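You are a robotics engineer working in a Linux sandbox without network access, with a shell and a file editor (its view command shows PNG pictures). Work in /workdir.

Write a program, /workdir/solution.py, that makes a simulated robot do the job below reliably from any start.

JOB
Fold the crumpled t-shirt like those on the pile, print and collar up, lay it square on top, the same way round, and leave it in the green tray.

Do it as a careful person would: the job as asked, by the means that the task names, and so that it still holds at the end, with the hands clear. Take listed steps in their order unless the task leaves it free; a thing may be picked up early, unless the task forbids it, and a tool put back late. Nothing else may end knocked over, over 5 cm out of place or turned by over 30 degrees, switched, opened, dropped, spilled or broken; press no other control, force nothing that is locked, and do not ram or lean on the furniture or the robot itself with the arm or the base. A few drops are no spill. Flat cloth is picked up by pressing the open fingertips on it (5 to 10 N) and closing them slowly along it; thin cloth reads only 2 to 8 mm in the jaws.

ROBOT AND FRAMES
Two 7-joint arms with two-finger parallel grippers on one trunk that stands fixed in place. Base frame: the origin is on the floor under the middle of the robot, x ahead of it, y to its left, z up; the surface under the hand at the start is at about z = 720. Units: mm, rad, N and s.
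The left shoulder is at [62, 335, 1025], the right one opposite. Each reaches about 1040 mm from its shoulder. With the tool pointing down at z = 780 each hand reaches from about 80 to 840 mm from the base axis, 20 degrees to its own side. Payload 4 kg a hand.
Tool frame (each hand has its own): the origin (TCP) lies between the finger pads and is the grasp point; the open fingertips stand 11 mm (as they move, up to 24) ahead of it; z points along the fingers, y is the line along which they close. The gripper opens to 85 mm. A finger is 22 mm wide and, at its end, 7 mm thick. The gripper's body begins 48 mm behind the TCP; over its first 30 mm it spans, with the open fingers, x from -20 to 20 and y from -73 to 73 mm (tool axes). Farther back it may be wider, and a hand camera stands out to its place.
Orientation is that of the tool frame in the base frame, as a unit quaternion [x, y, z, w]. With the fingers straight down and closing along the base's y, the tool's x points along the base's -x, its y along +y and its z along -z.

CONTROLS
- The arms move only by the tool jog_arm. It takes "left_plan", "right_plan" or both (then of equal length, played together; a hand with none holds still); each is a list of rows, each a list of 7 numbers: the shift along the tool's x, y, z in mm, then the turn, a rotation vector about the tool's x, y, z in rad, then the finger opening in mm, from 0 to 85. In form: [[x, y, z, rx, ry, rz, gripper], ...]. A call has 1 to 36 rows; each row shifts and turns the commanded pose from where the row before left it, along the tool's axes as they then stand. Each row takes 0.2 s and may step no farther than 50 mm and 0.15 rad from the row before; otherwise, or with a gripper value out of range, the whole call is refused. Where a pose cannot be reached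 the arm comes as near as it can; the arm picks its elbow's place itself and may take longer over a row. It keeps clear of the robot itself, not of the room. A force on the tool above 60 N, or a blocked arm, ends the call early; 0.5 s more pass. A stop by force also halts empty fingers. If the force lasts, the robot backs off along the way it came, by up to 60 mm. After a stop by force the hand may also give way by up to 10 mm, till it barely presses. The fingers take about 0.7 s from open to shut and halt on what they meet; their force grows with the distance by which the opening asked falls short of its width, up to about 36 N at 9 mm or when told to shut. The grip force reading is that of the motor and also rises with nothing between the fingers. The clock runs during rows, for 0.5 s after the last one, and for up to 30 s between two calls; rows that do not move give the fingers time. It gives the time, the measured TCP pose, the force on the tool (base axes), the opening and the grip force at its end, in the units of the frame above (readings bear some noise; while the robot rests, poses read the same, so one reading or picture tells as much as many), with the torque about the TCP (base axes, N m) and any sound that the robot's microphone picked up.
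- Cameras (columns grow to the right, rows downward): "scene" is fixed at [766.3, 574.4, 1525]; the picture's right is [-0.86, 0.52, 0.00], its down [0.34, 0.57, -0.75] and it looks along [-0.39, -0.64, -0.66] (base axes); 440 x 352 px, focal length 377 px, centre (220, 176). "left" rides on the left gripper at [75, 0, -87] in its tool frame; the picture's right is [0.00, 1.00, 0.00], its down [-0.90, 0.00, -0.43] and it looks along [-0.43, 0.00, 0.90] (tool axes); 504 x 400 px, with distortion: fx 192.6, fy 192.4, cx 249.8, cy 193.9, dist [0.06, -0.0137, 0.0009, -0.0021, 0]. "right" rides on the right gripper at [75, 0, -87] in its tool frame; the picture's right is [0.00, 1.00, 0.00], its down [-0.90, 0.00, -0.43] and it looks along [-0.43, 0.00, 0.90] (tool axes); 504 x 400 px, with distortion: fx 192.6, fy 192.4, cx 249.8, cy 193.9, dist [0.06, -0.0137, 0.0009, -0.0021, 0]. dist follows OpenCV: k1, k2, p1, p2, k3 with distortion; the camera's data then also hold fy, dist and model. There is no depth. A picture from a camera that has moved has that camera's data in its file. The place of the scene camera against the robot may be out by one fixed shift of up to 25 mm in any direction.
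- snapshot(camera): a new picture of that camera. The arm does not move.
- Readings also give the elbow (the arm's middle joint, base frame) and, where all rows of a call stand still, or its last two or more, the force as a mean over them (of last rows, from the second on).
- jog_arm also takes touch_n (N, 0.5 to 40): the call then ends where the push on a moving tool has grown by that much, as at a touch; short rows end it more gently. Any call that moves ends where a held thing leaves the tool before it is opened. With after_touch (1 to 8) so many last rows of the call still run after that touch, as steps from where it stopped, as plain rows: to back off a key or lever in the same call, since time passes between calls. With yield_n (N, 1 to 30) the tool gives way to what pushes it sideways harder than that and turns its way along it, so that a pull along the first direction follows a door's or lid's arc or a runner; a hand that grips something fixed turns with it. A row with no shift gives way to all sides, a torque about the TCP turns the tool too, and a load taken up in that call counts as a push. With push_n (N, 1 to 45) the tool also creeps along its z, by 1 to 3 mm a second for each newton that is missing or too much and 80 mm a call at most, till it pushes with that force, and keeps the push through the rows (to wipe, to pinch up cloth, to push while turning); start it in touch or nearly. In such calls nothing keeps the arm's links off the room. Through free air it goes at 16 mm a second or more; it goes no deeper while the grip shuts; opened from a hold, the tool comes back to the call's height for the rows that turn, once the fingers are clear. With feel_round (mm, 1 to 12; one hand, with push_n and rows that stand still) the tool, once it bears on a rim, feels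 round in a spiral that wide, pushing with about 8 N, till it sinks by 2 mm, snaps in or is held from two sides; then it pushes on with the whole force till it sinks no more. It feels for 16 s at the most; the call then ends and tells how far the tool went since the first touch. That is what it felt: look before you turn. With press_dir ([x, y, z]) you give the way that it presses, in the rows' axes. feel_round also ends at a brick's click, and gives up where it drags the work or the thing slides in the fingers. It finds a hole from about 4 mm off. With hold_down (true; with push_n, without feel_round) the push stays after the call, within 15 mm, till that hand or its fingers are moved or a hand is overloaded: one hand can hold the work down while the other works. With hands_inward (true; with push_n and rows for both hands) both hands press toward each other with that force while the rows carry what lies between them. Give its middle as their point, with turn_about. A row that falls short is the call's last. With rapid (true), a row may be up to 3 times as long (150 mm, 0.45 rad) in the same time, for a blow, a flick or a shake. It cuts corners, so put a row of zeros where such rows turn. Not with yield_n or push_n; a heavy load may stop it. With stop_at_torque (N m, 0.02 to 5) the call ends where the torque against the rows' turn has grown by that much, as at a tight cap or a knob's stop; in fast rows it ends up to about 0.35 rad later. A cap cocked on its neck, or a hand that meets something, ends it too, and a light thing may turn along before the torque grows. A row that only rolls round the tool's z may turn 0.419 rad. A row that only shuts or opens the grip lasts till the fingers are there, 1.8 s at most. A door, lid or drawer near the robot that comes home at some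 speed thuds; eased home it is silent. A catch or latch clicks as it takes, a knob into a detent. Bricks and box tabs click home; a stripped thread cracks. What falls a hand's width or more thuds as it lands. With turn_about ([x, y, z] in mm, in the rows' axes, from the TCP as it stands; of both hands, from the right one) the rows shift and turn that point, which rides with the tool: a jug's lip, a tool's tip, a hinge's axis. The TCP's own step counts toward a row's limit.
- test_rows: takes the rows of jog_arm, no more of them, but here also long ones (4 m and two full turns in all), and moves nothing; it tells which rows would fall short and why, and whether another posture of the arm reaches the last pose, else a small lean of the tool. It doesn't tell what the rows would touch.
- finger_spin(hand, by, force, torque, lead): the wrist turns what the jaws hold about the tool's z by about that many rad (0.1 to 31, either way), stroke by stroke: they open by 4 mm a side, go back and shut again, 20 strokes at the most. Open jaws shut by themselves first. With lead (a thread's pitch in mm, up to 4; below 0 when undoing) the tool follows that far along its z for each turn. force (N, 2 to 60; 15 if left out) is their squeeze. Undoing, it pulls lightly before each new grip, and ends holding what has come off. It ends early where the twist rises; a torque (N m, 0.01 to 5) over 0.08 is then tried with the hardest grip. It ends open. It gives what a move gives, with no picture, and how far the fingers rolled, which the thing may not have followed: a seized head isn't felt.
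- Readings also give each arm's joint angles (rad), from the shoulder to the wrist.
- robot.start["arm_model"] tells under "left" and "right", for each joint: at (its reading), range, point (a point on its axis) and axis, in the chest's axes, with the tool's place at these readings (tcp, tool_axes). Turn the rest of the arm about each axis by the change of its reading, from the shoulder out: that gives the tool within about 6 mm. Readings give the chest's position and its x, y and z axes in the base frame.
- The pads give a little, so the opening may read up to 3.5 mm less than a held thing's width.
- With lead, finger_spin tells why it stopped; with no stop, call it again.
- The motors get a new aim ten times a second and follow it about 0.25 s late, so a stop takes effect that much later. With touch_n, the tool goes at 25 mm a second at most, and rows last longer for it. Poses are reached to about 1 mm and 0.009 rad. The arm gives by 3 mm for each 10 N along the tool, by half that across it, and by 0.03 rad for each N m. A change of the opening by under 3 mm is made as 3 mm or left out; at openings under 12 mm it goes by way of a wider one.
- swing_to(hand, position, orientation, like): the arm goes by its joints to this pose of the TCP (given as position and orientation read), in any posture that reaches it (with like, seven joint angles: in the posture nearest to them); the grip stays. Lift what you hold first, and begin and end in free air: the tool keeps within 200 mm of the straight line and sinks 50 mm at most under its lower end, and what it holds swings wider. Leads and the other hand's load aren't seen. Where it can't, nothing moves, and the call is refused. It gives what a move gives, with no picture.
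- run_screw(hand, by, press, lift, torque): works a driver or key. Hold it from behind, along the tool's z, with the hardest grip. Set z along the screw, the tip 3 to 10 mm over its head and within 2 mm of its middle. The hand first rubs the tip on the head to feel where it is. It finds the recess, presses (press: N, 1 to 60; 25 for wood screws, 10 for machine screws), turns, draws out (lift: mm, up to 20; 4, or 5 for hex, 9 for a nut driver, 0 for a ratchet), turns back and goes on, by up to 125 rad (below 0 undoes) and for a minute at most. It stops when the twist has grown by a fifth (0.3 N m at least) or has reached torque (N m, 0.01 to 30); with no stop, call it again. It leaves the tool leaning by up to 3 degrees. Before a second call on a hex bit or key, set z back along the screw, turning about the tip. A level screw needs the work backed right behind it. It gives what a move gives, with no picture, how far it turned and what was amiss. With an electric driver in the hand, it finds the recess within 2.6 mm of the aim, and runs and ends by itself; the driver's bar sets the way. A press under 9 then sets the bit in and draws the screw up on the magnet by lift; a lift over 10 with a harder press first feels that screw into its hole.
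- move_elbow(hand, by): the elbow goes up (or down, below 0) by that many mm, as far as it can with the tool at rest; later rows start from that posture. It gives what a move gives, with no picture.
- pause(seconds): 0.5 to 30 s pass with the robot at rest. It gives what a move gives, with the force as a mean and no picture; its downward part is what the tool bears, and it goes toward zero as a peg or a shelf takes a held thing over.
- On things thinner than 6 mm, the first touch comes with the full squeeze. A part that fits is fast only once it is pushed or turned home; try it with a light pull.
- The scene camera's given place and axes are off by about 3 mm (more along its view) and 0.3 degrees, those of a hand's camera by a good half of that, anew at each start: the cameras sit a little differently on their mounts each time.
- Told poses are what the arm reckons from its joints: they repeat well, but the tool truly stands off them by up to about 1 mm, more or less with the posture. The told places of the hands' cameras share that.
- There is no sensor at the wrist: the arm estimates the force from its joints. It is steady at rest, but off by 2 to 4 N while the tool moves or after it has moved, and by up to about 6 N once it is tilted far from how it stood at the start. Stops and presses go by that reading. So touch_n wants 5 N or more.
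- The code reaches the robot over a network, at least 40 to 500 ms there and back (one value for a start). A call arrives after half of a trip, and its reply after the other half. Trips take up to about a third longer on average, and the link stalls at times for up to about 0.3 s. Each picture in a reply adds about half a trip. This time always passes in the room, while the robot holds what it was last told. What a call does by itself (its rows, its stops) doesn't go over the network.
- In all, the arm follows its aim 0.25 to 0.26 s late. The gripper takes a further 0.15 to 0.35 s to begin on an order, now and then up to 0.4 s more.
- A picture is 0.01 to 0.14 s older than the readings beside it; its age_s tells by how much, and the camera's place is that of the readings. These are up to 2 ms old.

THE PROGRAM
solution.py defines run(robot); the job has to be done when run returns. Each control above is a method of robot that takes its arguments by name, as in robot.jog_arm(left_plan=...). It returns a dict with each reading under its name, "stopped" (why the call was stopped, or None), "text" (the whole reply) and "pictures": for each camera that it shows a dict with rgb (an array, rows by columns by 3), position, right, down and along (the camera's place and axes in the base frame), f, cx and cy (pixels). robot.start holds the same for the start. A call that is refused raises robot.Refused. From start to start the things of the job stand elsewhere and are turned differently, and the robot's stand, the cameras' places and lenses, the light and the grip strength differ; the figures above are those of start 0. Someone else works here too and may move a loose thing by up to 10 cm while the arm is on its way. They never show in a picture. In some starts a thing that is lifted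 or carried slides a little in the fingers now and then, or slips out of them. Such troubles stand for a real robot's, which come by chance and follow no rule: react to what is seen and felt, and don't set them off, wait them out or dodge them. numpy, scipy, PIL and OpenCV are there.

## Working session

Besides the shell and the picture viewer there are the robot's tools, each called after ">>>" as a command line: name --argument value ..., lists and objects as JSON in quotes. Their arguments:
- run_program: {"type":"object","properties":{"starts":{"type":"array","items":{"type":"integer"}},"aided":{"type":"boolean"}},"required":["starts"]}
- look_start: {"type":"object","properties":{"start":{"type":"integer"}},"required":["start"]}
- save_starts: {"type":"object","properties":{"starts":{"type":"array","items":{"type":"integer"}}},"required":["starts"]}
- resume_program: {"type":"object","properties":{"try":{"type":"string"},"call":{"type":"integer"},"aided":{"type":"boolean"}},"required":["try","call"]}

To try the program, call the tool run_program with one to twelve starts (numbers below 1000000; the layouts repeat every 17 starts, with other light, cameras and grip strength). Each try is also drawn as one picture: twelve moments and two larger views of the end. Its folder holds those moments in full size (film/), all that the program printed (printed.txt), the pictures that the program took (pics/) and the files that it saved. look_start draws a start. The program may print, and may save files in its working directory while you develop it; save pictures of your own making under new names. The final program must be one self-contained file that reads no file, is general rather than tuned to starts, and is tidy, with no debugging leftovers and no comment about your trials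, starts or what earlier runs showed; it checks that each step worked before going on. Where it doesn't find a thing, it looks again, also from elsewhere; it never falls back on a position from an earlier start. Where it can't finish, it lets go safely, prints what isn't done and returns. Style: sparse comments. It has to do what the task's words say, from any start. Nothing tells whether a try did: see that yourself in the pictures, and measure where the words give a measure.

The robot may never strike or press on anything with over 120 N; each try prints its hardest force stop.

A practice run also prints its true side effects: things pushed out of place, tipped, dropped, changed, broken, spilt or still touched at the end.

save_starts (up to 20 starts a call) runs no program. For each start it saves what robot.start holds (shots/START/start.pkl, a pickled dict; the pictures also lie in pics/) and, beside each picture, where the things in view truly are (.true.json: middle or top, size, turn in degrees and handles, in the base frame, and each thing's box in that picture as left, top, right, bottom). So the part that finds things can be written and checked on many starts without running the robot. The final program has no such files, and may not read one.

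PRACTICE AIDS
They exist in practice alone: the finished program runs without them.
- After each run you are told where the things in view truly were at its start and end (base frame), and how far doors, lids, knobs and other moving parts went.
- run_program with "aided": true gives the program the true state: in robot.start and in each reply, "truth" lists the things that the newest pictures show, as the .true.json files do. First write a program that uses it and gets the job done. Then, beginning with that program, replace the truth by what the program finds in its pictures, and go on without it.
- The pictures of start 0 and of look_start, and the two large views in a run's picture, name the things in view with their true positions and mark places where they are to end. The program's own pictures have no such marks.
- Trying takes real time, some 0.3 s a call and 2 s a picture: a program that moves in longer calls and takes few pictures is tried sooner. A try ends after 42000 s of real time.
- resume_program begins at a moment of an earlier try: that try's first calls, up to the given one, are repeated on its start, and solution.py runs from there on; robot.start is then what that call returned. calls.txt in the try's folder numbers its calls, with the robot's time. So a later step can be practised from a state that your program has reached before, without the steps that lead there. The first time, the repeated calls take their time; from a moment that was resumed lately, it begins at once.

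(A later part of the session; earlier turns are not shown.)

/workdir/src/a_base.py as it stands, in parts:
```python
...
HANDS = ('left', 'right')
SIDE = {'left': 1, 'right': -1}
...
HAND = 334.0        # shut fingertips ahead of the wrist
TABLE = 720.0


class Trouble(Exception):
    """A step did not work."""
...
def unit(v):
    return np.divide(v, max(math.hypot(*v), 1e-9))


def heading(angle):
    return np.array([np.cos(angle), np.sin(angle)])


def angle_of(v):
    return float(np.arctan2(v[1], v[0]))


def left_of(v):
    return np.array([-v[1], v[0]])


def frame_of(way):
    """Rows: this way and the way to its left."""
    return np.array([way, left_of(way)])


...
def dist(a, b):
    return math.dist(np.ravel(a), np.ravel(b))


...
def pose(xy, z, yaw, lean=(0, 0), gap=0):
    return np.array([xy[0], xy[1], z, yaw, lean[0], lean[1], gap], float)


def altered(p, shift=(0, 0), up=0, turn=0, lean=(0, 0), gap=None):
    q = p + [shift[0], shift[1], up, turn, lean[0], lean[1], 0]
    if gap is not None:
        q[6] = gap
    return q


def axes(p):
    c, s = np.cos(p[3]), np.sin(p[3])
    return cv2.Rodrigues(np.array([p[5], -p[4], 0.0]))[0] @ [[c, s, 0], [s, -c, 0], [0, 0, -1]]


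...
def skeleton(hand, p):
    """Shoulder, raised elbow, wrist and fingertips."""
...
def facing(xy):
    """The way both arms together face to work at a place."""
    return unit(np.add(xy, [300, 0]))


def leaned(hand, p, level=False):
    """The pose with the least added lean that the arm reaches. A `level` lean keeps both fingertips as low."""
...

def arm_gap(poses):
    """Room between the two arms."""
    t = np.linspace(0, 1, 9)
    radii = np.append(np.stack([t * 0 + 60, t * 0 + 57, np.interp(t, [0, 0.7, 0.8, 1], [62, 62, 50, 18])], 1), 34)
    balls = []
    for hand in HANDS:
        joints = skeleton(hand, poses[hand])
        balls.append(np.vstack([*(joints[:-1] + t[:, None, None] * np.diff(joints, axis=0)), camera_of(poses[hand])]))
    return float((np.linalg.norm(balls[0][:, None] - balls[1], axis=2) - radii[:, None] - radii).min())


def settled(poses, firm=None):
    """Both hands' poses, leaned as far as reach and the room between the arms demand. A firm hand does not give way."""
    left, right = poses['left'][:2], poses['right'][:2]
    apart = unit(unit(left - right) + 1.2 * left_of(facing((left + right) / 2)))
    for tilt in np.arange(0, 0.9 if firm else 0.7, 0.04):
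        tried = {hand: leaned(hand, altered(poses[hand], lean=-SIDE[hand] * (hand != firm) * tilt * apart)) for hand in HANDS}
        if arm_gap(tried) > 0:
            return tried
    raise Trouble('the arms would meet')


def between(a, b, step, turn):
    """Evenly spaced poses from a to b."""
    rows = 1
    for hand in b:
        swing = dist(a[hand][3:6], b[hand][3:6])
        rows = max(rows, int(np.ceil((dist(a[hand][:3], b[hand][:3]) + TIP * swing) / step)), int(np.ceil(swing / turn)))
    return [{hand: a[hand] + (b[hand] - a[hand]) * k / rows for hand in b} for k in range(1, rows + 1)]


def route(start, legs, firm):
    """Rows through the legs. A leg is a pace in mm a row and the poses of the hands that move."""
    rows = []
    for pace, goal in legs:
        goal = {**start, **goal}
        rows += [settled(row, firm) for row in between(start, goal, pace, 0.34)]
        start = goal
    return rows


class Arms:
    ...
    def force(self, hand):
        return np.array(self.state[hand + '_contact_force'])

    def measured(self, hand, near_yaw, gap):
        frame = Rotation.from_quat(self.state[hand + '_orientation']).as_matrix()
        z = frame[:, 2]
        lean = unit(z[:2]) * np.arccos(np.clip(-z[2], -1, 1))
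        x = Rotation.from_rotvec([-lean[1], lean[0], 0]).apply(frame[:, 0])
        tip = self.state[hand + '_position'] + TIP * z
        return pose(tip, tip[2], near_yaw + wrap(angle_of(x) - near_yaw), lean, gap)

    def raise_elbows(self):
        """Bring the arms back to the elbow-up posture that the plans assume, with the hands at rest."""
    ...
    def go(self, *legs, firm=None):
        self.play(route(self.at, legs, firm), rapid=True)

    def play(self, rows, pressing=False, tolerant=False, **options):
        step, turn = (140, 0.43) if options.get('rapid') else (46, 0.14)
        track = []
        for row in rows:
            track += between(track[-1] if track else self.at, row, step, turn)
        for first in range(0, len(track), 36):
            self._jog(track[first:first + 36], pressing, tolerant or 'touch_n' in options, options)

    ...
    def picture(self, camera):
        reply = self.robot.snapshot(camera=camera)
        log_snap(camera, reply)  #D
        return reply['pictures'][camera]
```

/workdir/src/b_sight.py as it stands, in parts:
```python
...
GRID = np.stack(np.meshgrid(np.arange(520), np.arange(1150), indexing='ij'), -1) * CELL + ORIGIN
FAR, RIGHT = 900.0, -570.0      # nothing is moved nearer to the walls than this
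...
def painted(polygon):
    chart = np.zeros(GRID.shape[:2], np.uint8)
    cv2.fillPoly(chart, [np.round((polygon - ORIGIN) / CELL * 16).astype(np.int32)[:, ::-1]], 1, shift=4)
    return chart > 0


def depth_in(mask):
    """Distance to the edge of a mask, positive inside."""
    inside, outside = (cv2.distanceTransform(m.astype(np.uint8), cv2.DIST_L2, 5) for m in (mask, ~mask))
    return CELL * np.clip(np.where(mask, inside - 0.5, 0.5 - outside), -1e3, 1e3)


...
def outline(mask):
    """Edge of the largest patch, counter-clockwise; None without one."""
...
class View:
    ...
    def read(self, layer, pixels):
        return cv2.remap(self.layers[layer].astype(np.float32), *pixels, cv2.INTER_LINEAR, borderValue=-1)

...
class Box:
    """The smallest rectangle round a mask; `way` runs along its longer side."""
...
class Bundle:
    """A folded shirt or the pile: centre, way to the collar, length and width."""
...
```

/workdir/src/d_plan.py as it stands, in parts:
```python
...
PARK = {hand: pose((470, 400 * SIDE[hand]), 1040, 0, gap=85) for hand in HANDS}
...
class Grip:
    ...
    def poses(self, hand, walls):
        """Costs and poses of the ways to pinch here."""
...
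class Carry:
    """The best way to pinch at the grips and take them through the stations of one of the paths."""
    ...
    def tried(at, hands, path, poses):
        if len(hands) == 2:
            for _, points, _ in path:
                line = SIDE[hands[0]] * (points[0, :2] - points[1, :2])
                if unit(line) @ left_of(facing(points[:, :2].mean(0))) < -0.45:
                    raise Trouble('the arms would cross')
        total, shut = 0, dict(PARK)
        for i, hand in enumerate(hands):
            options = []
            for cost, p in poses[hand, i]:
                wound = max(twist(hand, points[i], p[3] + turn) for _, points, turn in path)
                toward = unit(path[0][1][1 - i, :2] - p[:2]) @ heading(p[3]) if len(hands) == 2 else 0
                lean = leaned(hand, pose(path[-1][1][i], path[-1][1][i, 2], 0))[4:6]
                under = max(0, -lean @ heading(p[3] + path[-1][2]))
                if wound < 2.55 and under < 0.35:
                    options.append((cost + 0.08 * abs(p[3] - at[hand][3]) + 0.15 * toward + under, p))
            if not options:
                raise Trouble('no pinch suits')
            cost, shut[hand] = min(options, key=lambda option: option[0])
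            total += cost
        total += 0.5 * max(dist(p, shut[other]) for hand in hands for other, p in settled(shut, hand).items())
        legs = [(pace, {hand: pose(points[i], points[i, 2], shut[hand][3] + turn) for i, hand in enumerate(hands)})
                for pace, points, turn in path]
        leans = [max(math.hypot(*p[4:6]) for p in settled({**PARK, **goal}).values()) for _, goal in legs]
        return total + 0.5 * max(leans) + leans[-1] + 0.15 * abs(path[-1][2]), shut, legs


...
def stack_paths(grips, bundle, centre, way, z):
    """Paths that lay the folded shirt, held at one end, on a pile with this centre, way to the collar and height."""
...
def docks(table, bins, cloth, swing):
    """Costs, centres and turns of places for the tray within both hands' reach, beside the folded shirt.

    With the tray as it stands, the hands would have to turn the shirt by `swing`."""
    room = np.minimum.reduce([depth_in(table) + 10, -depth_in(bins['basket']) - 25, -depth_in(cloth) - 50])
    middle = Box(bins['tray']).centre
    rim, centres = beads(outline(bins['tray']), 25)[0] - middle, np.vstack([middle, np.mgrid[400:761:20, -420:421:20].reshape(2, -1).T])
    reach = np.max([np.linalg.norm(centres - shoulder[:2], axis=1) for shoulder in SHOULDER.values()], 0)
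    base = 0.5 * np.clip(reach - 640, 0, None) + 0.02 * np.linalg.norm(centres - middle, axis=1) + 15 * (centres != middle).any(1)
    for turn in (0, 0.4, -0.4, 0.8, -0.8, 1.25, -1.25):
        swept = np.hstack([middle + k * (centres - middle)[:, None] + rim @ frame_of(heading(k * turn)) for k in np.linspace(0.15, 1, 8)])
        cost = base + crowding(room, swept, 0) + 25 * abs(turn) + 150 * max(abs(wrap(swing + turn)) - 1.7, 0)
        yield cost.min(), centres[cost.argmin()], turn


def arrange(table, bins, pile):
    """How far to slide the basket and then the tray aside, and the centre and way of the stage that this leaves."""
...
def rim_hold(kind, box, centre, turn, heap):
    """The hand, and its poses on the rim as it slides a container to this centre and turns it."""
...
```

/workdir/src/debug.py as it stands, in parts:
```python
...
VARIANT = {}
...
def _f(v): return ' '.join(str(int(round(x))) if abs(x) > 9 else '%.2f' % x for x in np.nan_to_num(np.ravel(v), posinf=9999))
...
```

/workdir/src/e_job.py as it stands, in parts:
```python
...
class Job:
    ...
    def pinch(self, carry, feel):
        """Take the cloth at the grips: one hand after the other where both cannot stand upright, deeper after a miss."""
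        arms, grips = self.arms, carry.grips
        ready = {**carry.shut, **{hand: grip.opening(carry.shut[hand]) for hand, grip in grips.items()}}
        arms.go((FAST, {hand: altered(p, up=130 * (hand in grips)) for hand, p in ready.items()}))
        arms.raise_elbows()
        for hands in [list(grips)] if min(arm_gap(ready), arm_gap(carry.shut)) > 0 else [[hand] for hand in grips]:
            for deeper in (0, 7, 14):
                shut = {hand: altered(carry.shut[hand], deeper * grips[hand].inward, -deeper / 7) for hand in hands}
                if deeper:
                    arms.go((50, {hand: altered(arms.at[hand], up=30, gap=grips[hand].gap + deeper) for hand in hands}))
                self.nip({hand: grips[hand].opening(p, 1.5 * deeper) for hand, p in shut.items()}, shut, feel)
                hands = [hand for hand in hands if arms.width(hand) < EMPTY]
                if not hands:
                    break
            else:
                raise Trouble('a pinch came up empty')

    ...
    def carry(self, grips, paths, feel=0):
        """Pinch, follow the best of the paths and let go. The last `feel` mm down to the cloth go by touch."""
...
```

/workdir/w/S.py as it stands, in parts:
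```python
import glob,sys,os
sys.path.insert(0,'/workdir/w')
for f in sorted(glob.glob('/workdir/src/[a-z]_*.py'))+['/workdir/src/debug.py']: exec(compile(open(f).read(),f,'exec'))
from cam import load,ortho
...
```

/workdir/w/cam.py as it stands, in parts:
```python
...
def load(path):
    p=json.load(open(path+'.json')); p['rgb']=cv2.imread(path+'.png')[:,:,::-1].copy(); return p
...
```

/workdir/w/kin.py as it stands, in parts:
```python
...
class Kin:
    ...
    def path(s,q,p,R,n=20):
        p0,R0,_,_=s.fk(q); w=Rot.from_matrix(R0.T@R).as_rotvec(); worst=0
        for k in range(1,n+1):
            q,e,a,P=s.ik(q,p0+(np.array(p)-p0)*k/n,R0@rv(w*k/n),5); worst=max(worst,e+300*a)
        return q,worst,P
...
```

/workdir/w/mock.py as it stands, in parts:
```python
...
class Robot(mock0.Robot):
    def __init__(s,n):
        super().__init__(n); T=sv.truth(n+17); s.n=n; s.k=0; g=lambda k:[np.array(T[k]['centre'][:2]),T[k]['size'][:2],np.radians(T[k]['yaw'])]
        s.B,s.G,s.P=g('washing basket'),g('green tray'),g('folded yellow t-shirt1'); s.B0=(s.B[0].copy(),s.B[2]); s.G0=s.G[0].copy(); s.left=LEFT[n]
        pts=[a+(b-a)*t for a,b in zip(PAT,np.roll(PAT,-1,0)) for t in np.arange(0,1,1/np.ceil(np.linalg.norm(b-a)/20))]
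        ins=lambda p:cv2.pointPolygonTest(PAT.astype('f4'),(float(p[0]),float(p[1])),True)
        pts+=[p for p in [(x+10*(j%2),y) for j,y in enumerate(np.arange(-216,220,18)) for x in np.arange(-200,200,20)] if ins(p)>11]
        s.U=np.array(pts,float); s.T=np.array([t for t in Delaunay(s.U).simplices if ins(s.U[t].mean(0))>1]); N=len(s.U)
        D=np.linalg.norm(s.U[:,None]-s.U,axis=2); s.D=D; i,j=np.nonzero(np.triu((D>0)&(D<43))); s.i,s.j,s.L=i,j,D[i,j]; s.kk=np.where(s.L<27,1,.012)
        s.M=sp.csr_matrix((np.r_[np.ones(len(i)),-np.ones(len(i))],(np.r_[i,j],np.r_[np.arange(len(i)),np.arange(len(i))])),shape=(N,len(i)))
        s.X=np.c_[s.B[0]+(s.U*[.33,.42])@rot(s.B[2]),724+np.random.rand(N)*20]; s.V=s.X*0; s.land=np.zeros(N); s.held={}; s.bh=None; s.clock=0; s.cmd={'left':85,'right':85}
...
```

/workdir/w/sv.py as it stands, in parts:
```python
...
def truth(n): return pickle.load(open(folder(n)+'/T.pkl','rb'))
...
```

```bash
cd /workdir; ls shots; python3 - <<'EOF'
import pickle
s=pickle.load(open('shots/0/start.pkl','rb'))
m=s['arm_model']['left']
for k,v in m.items(): print(k,v)
EOF
cat w/kin.py
```

```text
0
1
10
11
12
13
14
15
16
2
3
4
5
6
7
8
9
at [0.38153, 0.51679, -0.35517, 1.49226, 0.18902, 1.16588, 2.3726]
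range [[-3.05433, 3.05433], [-2.19911, 2.19911], [-3.05433, 3.05433], [0.03491, 2.53073], [-3.05433, 3.05433], [-2.04204, 2.04204], [-3.05433, 3.05433]]
point [[60.0, 330.0, -128.4], [62.0, 335.0, 0.0], [160.8, 302.2, 182.9], [253.3, 258.7, 366.9], [387.1, 120.7, 286.0], [457.0, 52.9, 244.3], [457.0, 52.9, 76.8]]
axis [[0.0, 0.0, -1.0], [0.3723, 0.9281, 0.0], [0.4586, -0.1839, 0.8694], [0.6297, 0.7576, -0.1718], [0.6611, -0.6388, -0.3936], [0.6951, 0.7189, 0.0009], [0.0009, 0.0003, -1.0]]
slides [False, False, False, False, False, False, False]
tcp [457.2, 52.9, -65.2]
tool_axes [[-1.0, -0.0003, -0.0009], [-0.0003, 1.0, 0.0003], [0.0009, 0.0003, -1.0]]
import numpy as np, pickle
from scipy.spatial.transform import Rotation as Rot
DOWN = np.diag([-1.0, 1.0, -1.0])
def rz(a): return Rot.from_rotvec([0, 0, a]).as_matrix()
def rv(v): return Rot.from_rotvec(v).as_matrix()
def down(yaw=0.0, pitch=0.0, roll=0.0):
    return rz(yaw) @ DOWN @ rv([0, pitch, 0]) @ rv([roll, 0, 0])
def rod(a,t):
    K=np.array([[0,-a[2],a[1]],[a[2],0,-a[0]],[-a[1],a[0],0]]); return np.eye(3)+np.sin(t)*K+(1-np.cos(t))*K@K
class Kin:
    def __init__(s,start,h):
        m=start['arm_model'][h]; c=np.array(start['chest position'])
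        s.at=np.array(m['at']); s.lo,s.hi=np.array(m['range']).T; s.pt=np.array(m['point'])+c; s.ax=np.array(m['axis']); s.ax/=np.linalg.norm(s.ax,axis=1)[:,None]
        s.tcp=np.array(m['tcp'])+c; s.R0=Rot.from_matrix(np.array(m['tool_axes']).T).as_matrix()
    def fk(s,q):
        R=np.eye(3);t=np.zeros(3);P=[];A=[]
        for i in range(7):
            P.append(R@s.pt[i]+t);A.append(R@s.ax[i])
            Ri=rod(s.ax[i],q[i]-s.at[i]); t=t+R@(s.pt[i]-Ri@s.pt[i]); R=R@Ri
        return R@s.tcp+t,R@s.R0,np.array(P),np.array(A)
    def ik(s,q,p,R,it=12):
        q=q.copy()
        for _ in range(it):
            p0,R0,P,A=s.fk(q)
            e=np.r_[(p-p0)/300,Rot.from_matrix(R@R0.T).as_rotvec()]
            J=np.vstack([np.cross(A,p0-P).T/300,A.T])
            m=0.3
            g=np.clip(s.lo+m-q,0,None)-np.clip(q-s.hi+m,0,None)
            Ji=J.T@np.linalg.inv(J@J.T+1e-3*np.eye(6))
            dq=Ji@e+(np.eye(7)-Ji@J)@g*0.3
            q=np.clip(q+dq/max(1,np.abs(dq).max()/0.3),s.lo,s.hi)
        p0,R0,P,A=s.fk(q)
        return q,np.linalg.norm(p-p0),np.linalg.norm(Rot.from_matrix(R@R0.T).as_rotvec()),P
    def path(s,q,p,R,n=20):
        p0,R0,_,_=s.fk(q); w=Rot.from_matrix(R0.T@R).as_rotvec(); worst=0
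        for k in range(1,n+1):
            q,e,a,P=s.ik(q,p0+(np.array(p)-p0)*k/n,R0@rv(w*k/n),5); worst=max(worst,e+300*a)
        return q,worst,P
if __name__=='__main__':
    np.set_printoptions(precision=2,suppress=True)
    st=pickle.load(open('shots/0/start.pkl','rb'))
    K={h:Kin(st,h) for h in ('left','right')}
    def seq(h,L):
        q=K[h].at
        for p,R in L:
            q,w,P=K[h].path(q,p,down(*R)); print(h,p,np.round(R,2),q,'err %.1f'%w,'elbow',P[3].round())
        print()
    pi=np.pi
    seq('left',[([451,199,1250],(0,)),([458,128,1252],(0,)),([462,100,1252],(0,))])
    seq('left',[([520,250,950],(pi/2,pi/2)),([520,0,830],(pi/2,pi/2)),([520,0,1350],(pi/2,1.0))])
    seq('left',[([520,250,950],(-pi/2,-1.13)),([520,0,830],(-pi/2,-1.13)),([520,0,1350],(-pi/2,-1.0))])
    seq('right',[([520,-250,950],(pi/2,-1.13)),([520,0,830],(pi/2,-1.13)),([520,0,1350],(pi/2,-1.0))])
    seq('right',[([520,-250,950],(-pi/2,pi/2)),([520,0,830],(-pi/2,pi/2)),([520,0,1350],(-pi/2,1.0))])
    seq('right',[([520,-250,950],(pi/2,0)),([520,-250,950],(pi,0)),([520,-250,950],(-pi/2,pi/2)),([520,0,830],(-pi/2,pi/2)),([520,0,1350],(-pi/2,1.0))])
    seq('left',[([520,250,950],(pi/2,0)),([520,250,950],(pi,0)),([520,250,950],(-pi/2,-1.13)),([520,0,830],(-pi/2,-1.13)),([520,0,1350],(-pi/2,-1.0))])
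    for s in range(17):
        st=pickle.load(open(f'shots/{s}/start.pkl','rb')); print(s,st['left_joint angles'],st['right_joint angles'],st['chest position'],st['left_orientation'])
```

```bash
cd /workdir; cat > w/ed.py <<'EOF'
def sub(f,a,b,n=1):
    s=open(f).read(); assert s.count(a)>=1,(f,a); open(f,'w').write(s.replace(a,b) if n==0 else s.replace(a,b,n))
def between(f,a,b,new):
    s=open(f).read(); i=s.index(a); j=s.index(b,i) if b else len(s); open(f,'w').write(s[:i]+new+s[j:])
A,B,C,D,E,G='src/a_base.py','src/b_sight.py','src/c_shirt.py','src/d_plan.py','src/e_job.py','src/debug.py'
EOF
python3 - <<'EOF'
exec(open('w/ed.py').read())
between(A,'def settled(','def between(','''def settled(poses, firm=None, leeway=0):
    """Both hands' poses, leaned as far as reach and the room between the arms demand. A firm hand does not give way."""
    line, side = unit(poses['left'][:2] - poses['right'][:2]), left_of(facing((poses['left'][:2] + poses['right'][:2]) / 2))
    for least, apart in itertools.product((0, -leeway)[:1 + bool(leeway)], (unit(line + 1.2 * side), line)):
        with contextlib.suppress(Trouble):
            for tilt in np.arange(0, 0.7, 0.04):
                tried = {hand: leaned(hand, altered(poses[hand], lean=-SIDE[hand] * (hand != firm) * tilt * apart)) for hand in HANDS}
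                if arm_gap(tried) > least:
                    return tried
    raise Trouble('the arms would meet or not reach')


''')
sub(A,'settled(row, firm) for row','settled(row, firm, 20) for row')
sub(A,"TABLE = 720.0\n","TABLE = 720.0\nTWIST = 2.72        # how far the last joint may be turned\n")
sub(D,"2.55","TWIST",0)
sub(D,"0.15 * toward + under, p))","(0.15 + 0.4 * close) * toward + under + max(wound - 2.3, 0), p))")
sub(D,"        total, shut = 0, dict(PARK)\n","        total, shut, close = 0, dict(PARK), dist(path[0][1][0], path[0][1][-1]) < 200\n")
sub(D,"-depth_in(cloth) - 50]","-depth_in(cloth) - 62]")
EOF
cat > w/t14.py <<'EOF'
# kinematic test of arrangement, half fold, dock and transfer over layouts and pile directions
import sys; sys.path.insert(0,'/workdir/w')
from S import *
import sv,types
NEAR=[200,200,200,200,200,250,300,300,250,300,300,200,200,400,200,300,250]; LEFT=[700,900,400,1000,800,650,800,600,750,600,800,1000,600,700,800,600,650]
import S; S.log=lambda *a:None
def rect(c,s,a): return painted(np.array(c)+np.array([[1,1],[1,-1],[-1,-1],[-1,1]])*np.array(s)/2@frame_of(heading(a)))
face,end=int(sys.argv[1]),int(sys.argv[2]); VARIANT.update(face=face,end=end)
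for n in map(int,sys.argv[4:] or range(17)):
    T=sv.truth(n+17); g=lambda k:[np.array(T[k]['centre'][:2]),T[k]['size'][:2],np.radians(T[k]['yaw'])]
    for extra in np.arange(int(sys.argv[3]))*2*np.pi/int(sys.argv[3]):
        Bk,Gr=g('washing basket'),g('green tray'); Gr[2]+=extra
        bins={'basket':rect(*Bk),'tray':rect(*Gr)}
        table=(GRID[...,0]>NEAR[n])&(GRID[...,0]<FAR)&(GRID[...,1]<LEFT[n])&(GRID[...,1]>min(RIGHT,GRID[bins['tray']][:,1].min()))
        pile=types.SimpleNamespace(centre=Gr[0],way=heading(Gr[2]+np.pi/2),z=764)
        t=_time.time(); shifts,c,way=arrange(table,bins,pile); t=_time.time()-t
        bins={k:painted(outline(bins[k])+s) for k,s in shifts.items()}
        b=types.SimpleNamespace(centre=c-97*way,way=-way,length=190,width=176); bm=rect(b.centre,(190,176),angle_of(way)); b.edge=outline(bm)
        grips=Bundle.grips(b,end,36); box=Box(bins['tray']); O=[]; why=''
        for cost,centre,turn in docks(table,bins,bm,angle_of(pile.way)-angle_of(face*b.way)):
            try:
                w='r'; rim_hold('tray',box,centre,turn,rect(box.centre,(180,199),Gr[2])); w='c'
                ca=Carry(PARK,grips,stack_paths(grips,b,centre,pile.way@frame_of(heading(turn)),764),None); O.append((cost+100*ca.cost,cost,centre,turn,ca)); why+='+'
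            except NoWay: why+=w
        s='%d pile %4d | basket %s tray %s stage %s %.2f t%.0f %s'%(n,np.degrees(angle_of(pile.way)),_f(shifts['basket']).replace('0.00','0'),_f(shifts['tray']).replace('0.00','0'),_f(c),angle_of(way),t,why)
        if O:
            tot,cost,centre,turn,ca=min(O,key=lambda o:o[0]); last=settled(ca.legs[-1][1])
            s+=' | dock %s %.2f cost %d wedge %s gap %d endlean %s turn %.1f'%(_f(centre),turn,cost,_f([math.hypot(*p[4:6]) for p in ca.shut.values()]),arm_gap(ca.shut),_f([math.hypot(*p[4:6]) for p in last.values()]),ca.legs[-1][1]['left'][3]-ca.shut['left'][3])
        print(s,flush=True)
EOF
export OMP_NUM_THREADS=1 OPENBLAS_NUM_THREADS=1; python3 w/t14.py 1 1 2 > /tmp/o1.txt 2>&1 & python3 w/t14.py -1 1 1 > /tmp/o2.txt 2>&1; wait; cat /tmp/o1.txt; echo; cut -c1-200 /tmp/o2.txt | grep -v dock
```

```text
Traceback (most recent call last):
  File "/workdir/w/t14.py", line 16, in <module>
    t=_time.time(); shifts,c,way=arrange(table,bins,pile); t=_time.time()-t
      ^^^^^
NameError: name '_time' is not defined. Did you mean: 'tile'?

Traceback (most recent call last):
  File "/workdir/w/t14.py", line 16, in <module>
    t=_time.time(); shifts,c,way=arrange(table,bins,pile); t=_time.time()-t
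      ^^^^^
NameError: name '_time' is not defined. Did you mean: 'tile'?
```

```bash
cd /workdir; sed -i 's/^import sv,types/import sv,types,time as _time; from S import _f/' w/t14.py; export OMP_NUM_THREADS=1 OPENBLAS_NUM_THREADS=1; python3 w/t14.py 1 1 2 > /tmp/o1.txt 2>&1 & python3 w/t14.py -1 1 1 > /tmp/o2.txt 2>&1; wait; cat /tmp/o1.txt; echo; cut -c1-200 /tmp/o2.txt | grep -v dock
```

```text
0 pile  128 | basket 70 200 tray 0 0 stage 460 0.00 -1.57 t2 +++++c+ | dock 400 -240 -0.80 cost 54 wedge 0.00 0.00 gap -12 endlean 0.04 0.04 turn -0.1
0 pile  -52 | basket 70 200 tray 0 0 stage 460 0.00 -1.57 t2 c+c+c+c | dock 400 -200 0.80 cost 41 wedge 0.00 0.00 gap -38 endlean 0.16 0.16 turn -1.7
1 pile  169 | basket 0 0 tray -70 -260 stage 460 24 -1.57 t1 +c+c+c+ | dock 400 -200 0.00 cost 21 wedge 0.00 0.00 gap -38 endlean 0.16 0.15 turn 1.4
1 pile  -11 | basket 0 0 tray -70 -260 stage 460 24 -1.57 t2 ++++c+c | dock 400 -240 1.25 cost 66 wedge 0.00 0.00 gap -5 endlean 0.12 0.12 turn -0.5
2 pile  131 | basket 210 350 tray 0 0 stage 484 -108 -1.75 t2 +++++c+ | dock 400 -360 -1.25 cost 121 wedge 0.00 0.00 gap -9 endlean 0.00 0.00 turn -0.4
2 pile  -49 | basket 210 350 tray 0 0 stage 484 -108 -1.75 t2 ++++++c | dock 400 -320 0.80 cost 93 wedge 0.00 0.00 gap -38 endlean 0.16 0.16 turn -1.5
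3 pile -114 | basket 70 140 tray 70 170 stage 460 -36 1.57 t2 +++++c+ | dock 400 220 0.80 cost 46 wedge 0.00 0.00 gap -5 endlean 0.08 0.08 turn 0.4
3 pile   65 | basket -70 80 tray 70 230 stage 472 0.00 1.57 t3 cccc+c+ | dock 400 220 -1.25 cost 58 wedge 0.00 0.00 gap -38 endlean 0.16 0.16 turn 1.5
4 pile  106 | basket 0 110 tray 0 0 stage 460 36 -1.57 t2 ++++++c | dock 400 -220 -0.80 cost 53 wedge 0.00 0.00 gap -5 endlean 0.12 0.12 turn -0.5
4 pile  -73 | basket 0 110 tray 0 0 stage 460 36 -1.57 t3 ccccccc
5 pile   19 | basket 0 110 tray 0 0 stage 520 -84 -1.75 t2 +++++++ | dock 420 -280 -0.40 cost 67 wedge 0.00 0.00 gap -38 endlean 0.16 0.16 turn -1.5
5 pile -161 | basket 0 110 tray 0 0 stage 520 -84 -1.75 t2 cc+c+++ | dock 420 -280 -0.40 cost 67 wedge 0.00 0.00 gap -38 endlean 0.16 0.16 turn 1.7
6 pile   22 | basket 0 110 tray 0 0 stage 556 60 -1.57 t1 ccc+c+c | dock 480 -180 0.80 cost 55 wedge 0.00 0.06 gap -9 endlean 0.12 0.12 turn -0.4
6 pile -157 | basket 0 110 tray 0 0 stage 556 60 -1.57 t1 cc+c+c+ | dock 480 -140 -0.40 cost 31 wedge 0.00 0.06 gap -32 endlean 0.16 0.16 turn 1.6
7 pile  146 | basket -70 350 tray 0 0 stage 556 96 -1.22 t1 +++++++ | dock 460 -160 -1.25 cost 60 wedge 0.00 0.00 gap -4 endlean 0.08 0.08 turn -0.6
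7 pile  -34 | basket -70 350 tray 0 0 stage 556 96 -1.22 t1 cccccc+ | dock 460 -160 -1.25 cost 183 wedge 0.00 0.00 gap -43 endlean 0.36 0.36 turn 2.5
8 pile   23 | basket 0 80 tray 140 -80 stage 508 24 -1.57 t2 ccc+c+c | dock 420 -220 0.80 cost 51 wedge 0.00 0.00 gap -13 endlean 0.08 0.08 turn -0.4
8 pile -156 | basket 0 80 tray 140 -80 stage 508 24 -1.57 t2 cc+c+c+ | dock 440 -200 -0.80 cost 48 wedge 0.00 0.00 gap -38 endlean 0.16 0.16 turn 1.2
9 pile  -18 | basket 140 260 tray 0 0 stage 556 36 -1.57 t1 ccccc+c | dock 500 -240 1.25 cost 91 wedge 0.00 0.00 gap -22 endlean 0.28 0.16 turn -0.6
9 pile  162 | basket 140 260 tray 0 0 stage 556 36 -1.57 t1 +++c+c+ | dock 480 -180 0.00 cost 34 wedge 0.00 0.00 gap -38 endlean 0.16 0.16 turn 1.3
10 pile    9 | basket 0 80 tray 140 -140 stage 556 0.00 -1.57 t2 ccc+c+c | dock 500 -280 0.80 cost 97 wedge 0.00 0.00 gap -23 endlean 0.39 0.20 turn -0.6
10 pile -171 | basket 0 80 tray 140 -140 stage 556 0.00 -1.57 t2 +c+c+c+ | dock 480 -200 -0.40 cost 53 wedge 0.00 0.00 gap -38 endlean 0.16 0.16 turn 1.3
11 pile   26 | basket 0 0 tray 210 -200 stage 472 0.00 -1.57 t2 ++++++c | dock 400 -240 0.80 cost 55 wedge 0.00 0.00 gap -14 endlean 0.00 0.00 turn -0.3
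11 pile -153 | basket 0 0 tray 210 -200 stage 472 0.00 -1.57 t2 cc+c+c+ | dock 400 -220 -0.80 cost 46 wedge 0.00 0.00 gap -38 endlean 0.20 0.17 turn 1.2
12 pile -122 | basket 70 260 tray 0 0 stage 472 0.00 -1.57 t2 cccccc+ | dock 400 -200 -1.25 cost 59 wedge 0.00 0.00 gap -38 endlean 0.20 0.18 turn 1.3
12 pile   57 | basket 70 260 tray 0 0 stage 472 0.00 -1.57 t2 +++++++ | dock 400 -260 0.00 cost 46 wedge 0.00 0.00 gap -14 endlean 0.00 0.00 turn -0.6
13 pile   22 | basket 0 260 tray 0 0 stage 652 72 -1.57 t0 ccc+c+c | dock 540 -160 1.25 cost 75 wedge 0.00 0.42 gap 12 endlean 0.20 0.20 turn 0.1
13 pile -157 | basket 0 260 tray 0 0 stage 652 72 -1.57 t0 cc+c+c+ | dock 560 -140 -0.40 cost 54 wedge 0.00 0.42 gap 12 endlean 0.16 0.16 turn 1.6
14 pile  100 | basket 0 140 tray 0 0 stage 460 72 -1.57 t2 ++++++c | dock 400 -200 -0.80 cost 39 wedge 0.00 0.00 gap -4 endlean 0.16 0.16 turn -0.6
14 pile  -80 | basket 0 140 tray 0 0 stage 460 72 -1.57 t2 ccccccc
15 pile -171 | basket 0 260 tray 0 0 stage 556 -48 -1.57 t2 cc+c+c+ | dock 480 -260 -0.40 cost 78 wedge 0.00 0.00 gap -38 endlean 0.16 0.16 turn 1.3
15 pile    8 | basket 70 230 tray 0 0 stage 556 -60 -1.57 t2 ++++++c | dock 460 -280 1.25 cost 102 wedge 0.00 0.09 gap -45 endlean 0.04 0.04 turn -0.2
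16 pile   68 | basket 0 230 tray 0 0 stage 508 24 -1.57 t2 ++c+c+c | dock 440 -220 0.00 cost 37 wedge 0.00 0.00 gap -13 endlean 0.12 0.12 turn -0.4
16 pile -112 | basket 0 230 tray 0 0 stage 508 24 -1.57 t2 cccccc+ | dock 440 -180 -1.25 cost 52 wedge 0.00 0.00 gap -38 endlean 0.16 0.16 turn 1.5

3 pile -114 | basket 70 140 tray 70 170 stage 460 -36 1.57 t2 ccccccc
4 pile  106 | basket 0 110 tray 0 0 stage 460 36 -1.57 t2 ccccccc
7 pile  146 | basket -70 350 tray 0 0 stage 556 96 -1.22 t1 ccccccc
14 pile  100 | basket 0 140 tray 0 0 stage 460 72 -1.57 t2 ccccccc
```

```bash
cd /workdir; cat src/a_base.py src/debug.py > solution.py; cat >> solution.py <<'EOF'
PARK = {hand: pose((470, 400 * SIDE[hand]), 1040, 0, gap=85) for hand in HANDS}
def run(robot):
    arms = Arms(robot)
    for far, y, near_yaw, far_yaw in (('left', -110, 0, 0), ('right', 150, 0, 0), ('left', 150, 0, 0), ('right', -110, 0, 0), ('right', 150, 0, 0.0001), ('left', 0, np.pi, 0), ('right', 100, -np.pi, 0)):
        near = 'left' if far == 'right' else 'right'
        if far_yaw: near_yaw, far_yaw = -np.pi / 2, np.pi / 2
        z = 800
        arms.go((110, PARK))
        def P(d): return {far: pose((525, y), z, far_yaw, gap=0), near: pose((525 - d, y), z, near_yaw, gap=0)}
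        arms.go((110, {h: altered(p, (0, 100 * SIDE[h]), 60) for h, p in P(190).items()}))
        arms.raise_elbows()
        out = []
        for d in (190, 170, 155, 145, 135, 125, 115):
            arms.play([P(d)], tolerant=True)
            e = [dist(arms.measured(h, P(d)[h][3], 0)[:3], P(d)[h][:3]) for h in HANDS]
            f = max(np.linalg.norm(arms.force(h)) for h in HANDS)
            out.append('%d:gap%.0f e%.0f F%.0f' % (d, arm_gap(P(d)), max(e), f))
            if max(e) > 7 or f > 10: 
                out.append(arms.state['text'][-300:].replace('\n', ' ') if False else str(arms.state['stopped'])); break
        print(far, y, round(near_yaw, 1), ' | '.join(out))
        if d == 115 or True: arms.picture('scene')
        arms.play([{h: altered(p, (0, 100 * SIDE[h]), 60) for h, p in P(190).items()}], tolerant=True)
    arms.go((110, PARK))
EOF
```

```text
(no output)
```

>>> run_program --starts '[1]' --aided true

```text
start 1: the program ran to its end; ended at 101 s after 73 calls; force stops 0; side effects: none; picture: runs/009_start1/film.png
truly, at the start (base frame, mm): shirt tray top [728.0, -159.0, 724.0], turned 79.0 degrees; yellow t-shirt middle [376.0, 440.0, 755.0], its own corners (two of the hem, then the upper outer ends) [[383.0, 339.0, 729.0], [411.0, 428.0, 725.0], [458.0, 497.0, 730.0], [279.0, 421.0, 725.0]], the middle of its top edge [361.0, 538.0, 730.0], 23% lying open; washing basket middle [370.0, 441.0, 742.0], turned -100.0 degrees; folded yellow t-shirt middle [734.0, -165.0, 754.0], turned 80.0 degrees; folded yellow t-shirt middle [731.0, -157.0, 734.0], turned 78.0 degrees; green tray middle [728.0, -159.0, 750.0], turned 79.0 degrees
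truly, at the end (base frame, mm): yellow t-shirt middle [376.0, 440.0, 755.0], its own corners (two of the hem, then the upper outer ends) [[383.0, 339.0, 729.0], [411.0, 428.0, 725.0], [458.0, 497.0, 730.0], [279.0, 421.0, 725.0]], the middle of its top edge [361.0, 538.0, 730.0], 23% lying open; washing basket middle [370.0, 441.0, 742.0], turned -100.0 degrees
left -110 0 190:gap15 e1 F2 | 170:gap-5 e1 F2 | 155:gap-20 e0 F2 | 145:gap-29 e2 F5 | 135:gap-39 e5 F10 | None
right 150 0 190:gap15 e2 F2 | 170:gap-5 e1 F1 | 155:gap-20 e1 F2 | 145:gap-29 e3 F6 | 135:gap-39 e6 F13 | None
left 150 0 190:gap15 e1 F3 | 170:gap-5 e1 F2 | 155:gap-20 e1 F2 | 145:gap-29 e2 F3 | 135:gap-39 e6 F9 | 125:gap-49 e9 F21 | None
right -110 0 190:gap15 e2 F1 | 170:gap-5 e2 F2 | 155:gap-20 e2 F2 | 145:gap-29 e2 F5 | 135:gap-39 e5 F11 | None
right 150 -1.6 190:gap24 e1 F2 | 170:gap9 e2 F2 | 155:gap-2 e2 F3 | 145:gap-9 e1 F3 | 135:gap-17 e2 F3 | 125:gap-25 e1 F2 | 115:gap-33 e4 F8
left 0 3.1 190:gap22 e1 F1 | 170:gap7 e1 F2 | 155:gap-4 e2 F3 | 145:gap-10 e2 F3 | 135:gap-18 e1 F1 | 125:gap-26 e1 F1 | 115:gap-34 e1 F1
right 100 -3.1 190:gap23 e1 F2 | 170:gap8 e2 F2 | 155:gap-2 e2 F2 | 145:gap-9 e2 F2 | 135:gap-18 e2 F2 | 125:gap-26 e2 F2 | 115:gap-33 e2 F2
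```

```bash
cd /workdir; python3 - <<'EOF'
exec(open('w/ed.py').read())
between(A,'def arm_gap(','def settled(','''def balls(hand, p):
    """Centres and radii of balls that cover an arm with its gripper and camera."""
    shoulder, elbow, wrist, tip = skeleton(hand, p)
    knuckle = 22 + p[6] / 7
    on_hand = np.array([(0, y, -z, 39) for y in (knuckle, -knuckle) for z in (75, 115)] + [(0, 0, -z, 50) for z in (165, 205, 250, 290)]
                       + [(84, y, -111, 27) for y in (-25, 0, 25)] + [(0, y * p[6] / 2, -15, 18) for y in (1, -1)])
    links = np.vstack([np.linspace(shoulder, elbow, 9), np.linspace(elbow, wrist, 9)])
    return np.vstack([links, tip + on_hand[:, :3] @ axes(p).T]), np.append(np.repeat([56, 50], 9), on_hand[:, 3])


def arm_gap(poses):
    """Room between the two arms."""
    (left, left_radii), (right, right_radii) = (balls(hand, poses[hand]) for hand in HANDS)
    return float((np.linalg.norm(left[:, None] - right, axis=2) - left_radii[:, None] - right_radii).min())


''')
between(A,'def settled(','def between(','''def settled(poses, firm=None, least=3):
    """Both hands' poses, leaned as far as reach and the room between the arms demand. A firm hand does not give way."""
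    line, side = unit(poses['left'][:2] - poses['right'][:2]), left_of(facing((poses['left'][:2] + poses['right'][:2]) / 2))
    for apart in (unit(line + 0.8 * side), line, side):
        with contextlib.suppress(Trouble):
            for tilt in np.arange(0, 0.7, 0.03):
                tried = {hand: leaned(hand, altered(poses[hand], lean=-SIDE[hand] * (hand != firm) * tilt * apart)) for hand in HANDS}
                if arm_gap(tried) > least:
                    return tried
    if firm:
        return settled(poses)
    raise Trouble('the arms would meet or not reach')


''')
sub(A,'settled(row, firm, 20) for row','settled(row, firm) for row')
sub(A,'firm=None, least=3)','firm=None)')
sub(A,'arm_gap(tried) > least','arm_gap(tried) > 3')
sub(E,'arm_gap(carry.shut)) > 0','arm_gap(carry.shut)) > 3')
EOF
export OMP_NUM_THREADS=1 OPENBLAS_NUM_THREADS=1; python3 w/t14.py 1 1 2 > /tmp/o1.txt 2>&1 & python3 w/t14.py -1 1 1 > /tmp/o2.txt 2>&1; wait; cut -d'|' -f1,3 /tmp/o1.txt | paste - <(grep -o '[+cr]\{7\}' /tmp/o1.txt); echo; cut -c1-200 /tmp/o2.txt | grep -v dock
```

```text
0 pile  128 | dock 400 -240 -0.80 cost 54 wedge 0.00 0.00 gap 6 endlean 0.00 0.00 turn -0.1	+++++c+
0 pile  -52 | dock 400 -200 0.80 cost 41 wedge 0.00 0.00 gap -13 endlean 0.06 0.06 turn -1.7	++++++c
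1 pile  169 | dock 400 -200 0.00 cost 21 wedge 0.00 0.00 gap -13 endlean 0.06 0.06 turn 1.4	+c+c+c+
1 pile  -11 | dock 400 -240 1.25 cost 66 wedge 0.00 0.00 gap 13 endlean 0.09 0.09 turn -0.5	+++++++
2 pile  131 | dock 400 -360 -1.25 cost 121 wedge 0.00 0.00 gap 9 endlean 0.00 0.00 turn -0.4	+++++c+
2 pile  -49 | dock 400 -320 0.80 cost 93 wedge 0.00 0.00 gap -13 endlean 0.06 0.06 turn -1.5	++++++c
3 pile -114 | dock 400 220 0.80 cost 46 wedge 0.00 0.00 gap 13 endlean 0.06 0.06 turn 0.4	+++++++
3 pile   65 | dock 400 220 -1.25 cost 58 wedge 0.00 0.00 gap -13 endlean 0.06 0.06 turn 1.5	+++c+c+
4 pile  106 | dock 400 -220 -0.80 cost 53 wedge 0.00 0.00 gap 13 endlean 0.09 0.09 turn -0.5	+++++++
4 pile  -73 | dock 440 -180 1.25 cost 52 wedge 0.00 0.09 gap -24 endlean 0.06 0.06 turn -1.6	++++c+c
5 pile   19 | dock 420 -280 -0.40 cost 67 wedge 0.00 0.00 gap -13 endlean 0.06 0.06 turn -1.5	+++++++
5 pile -161 | dock 420 -280 -0.40 cost 67 wedge 0.00 0.00 gap -13 endlean 0.06 0.06 turn 1.7	cc+c+++
6 pile   22 | dock 480 -180 0.80 cost 55 wedge 0.00 0.06 gap 9 endlean 0.08 0.09 turn -0.4	++++++c
6 pile -157 | dock 480 -140 -0.40 cost 31 wedge 0.00 0.06 gap -7 endlean 0.06 0.06 turn 1.6	cc+c+c+
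7 pile  146 | dock 460 -160 -1.25 cost 60 wedge 0.00 0.00 gap 14 endlean 0.06 0.06 turn -0.6	+++++++
7 pile  -34 | dock 480 -140 0.80 cost 46 wedge 0.00 0.36 gap -76 endlean 0.06 0.06 turn -1.7	++c+c++
8 pile   23 | dock 420 -220 0.80 cost 51 wedge 0.00 0.00 gap 5 endlean 0.06 0.06 turn -0.4	+++++++
8 pile -156 | dock 440 -200 -0.80 cost 48 wedge 0.00 0.00 gap -13 endlean 0.06 0.06 turn 1.2	cc+++++
9 pile  -18 | dock 500 -240 1.25 cost 91 wedge 0.00 0.00 gap -3 endlean 0.28 0.15 turn -0.6	+++++++
9 pile  162 | dock 480 -180 0.00 cost 34 wedge 0.00 0.00 gap -13 endlean 0.06 0.06 turn 1.3	+++c+c+
10 pile    9 | dock 500 -280 0.80 cost 97 wedge 0.00 0.00 gap -4 endlean 0.34 0.15 turn -0.6	+++++++
10 pile -171 | dock 480 -200 -0.40 cost 53 wedge 0.00 0.00 gap -13 endlean 0.06 0.06 turn 1.3	+c+c+++
11 pile   26 | dock 400 -240 0.80 cost 55 wedge 0.00 0.00 gap 4 endlean 0.00 0.00 turn -0.3	+++++++
11 pile -153 | dock 400 -220 -0.80 cost 46 wedge 0.00 0.00 gap -13 endlean 0.09 0.08 turn 1.2	cc+++++
12 pile -122 | dock 400 -200 -1.25 cost 59 wedge 0.00 0.00 gap -13 endlean 0.06 0.06 turn 1.3	c+c+c++
12 pile   57 | dock 400 -240 0.40 cost 47 wedge 0.00 0.00 gap 4 endlean 0.00 0.00 turn -0.2	+++++++
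13 pile   22 | dock 540 -160 1.25 cost 75 wedge 0.00 0.42 gap 31 endlean 0.09 0.09 turn 0.1	ccc+c+c
13 pile -157 | dock 560 -140 -0.40 cost 54 wedge 0.00 0.42 gap 31 endlean 0.06 0.06 turn 1.6	cc+c+c+
14 pile  100 | dock 400 -200 -0.80 cost 39 wedge 0.00 0.00 gap 14 endlean 0.12 0.12 turn -0.6	+++++++
14 pile  -80 | dock 440 -180 1.25 cost 53 wedge 0.00 0.24 gap -52 endlean 0.06 0.06 turn -1.7	++++c+c
15 pile -171 | dock 480 -260 -0.40 cost 78 wedge 0.00 0.00 gap -13 endlean 0.06 0.06 turn 1.3	cc+c+++
15 pile    8 | dock 460 -280 1.25 cost 102 wedge 0.00 0.09 gap -26 endlean 0.00 0.00 turn -0.2	+++++++
16 pile   68 | dock 440 -220 0.00 cost 37 wedge 0.00 0.00 gap 5 endlean 0.09 0.09 turn -0.4	+++++++
16 pile -112 | dock 440 -180 -1.25 cost 52 wedge 0.00 0.00 gap -13 endlean 0.06 0.06 turn 1.5	c+c+c++
```

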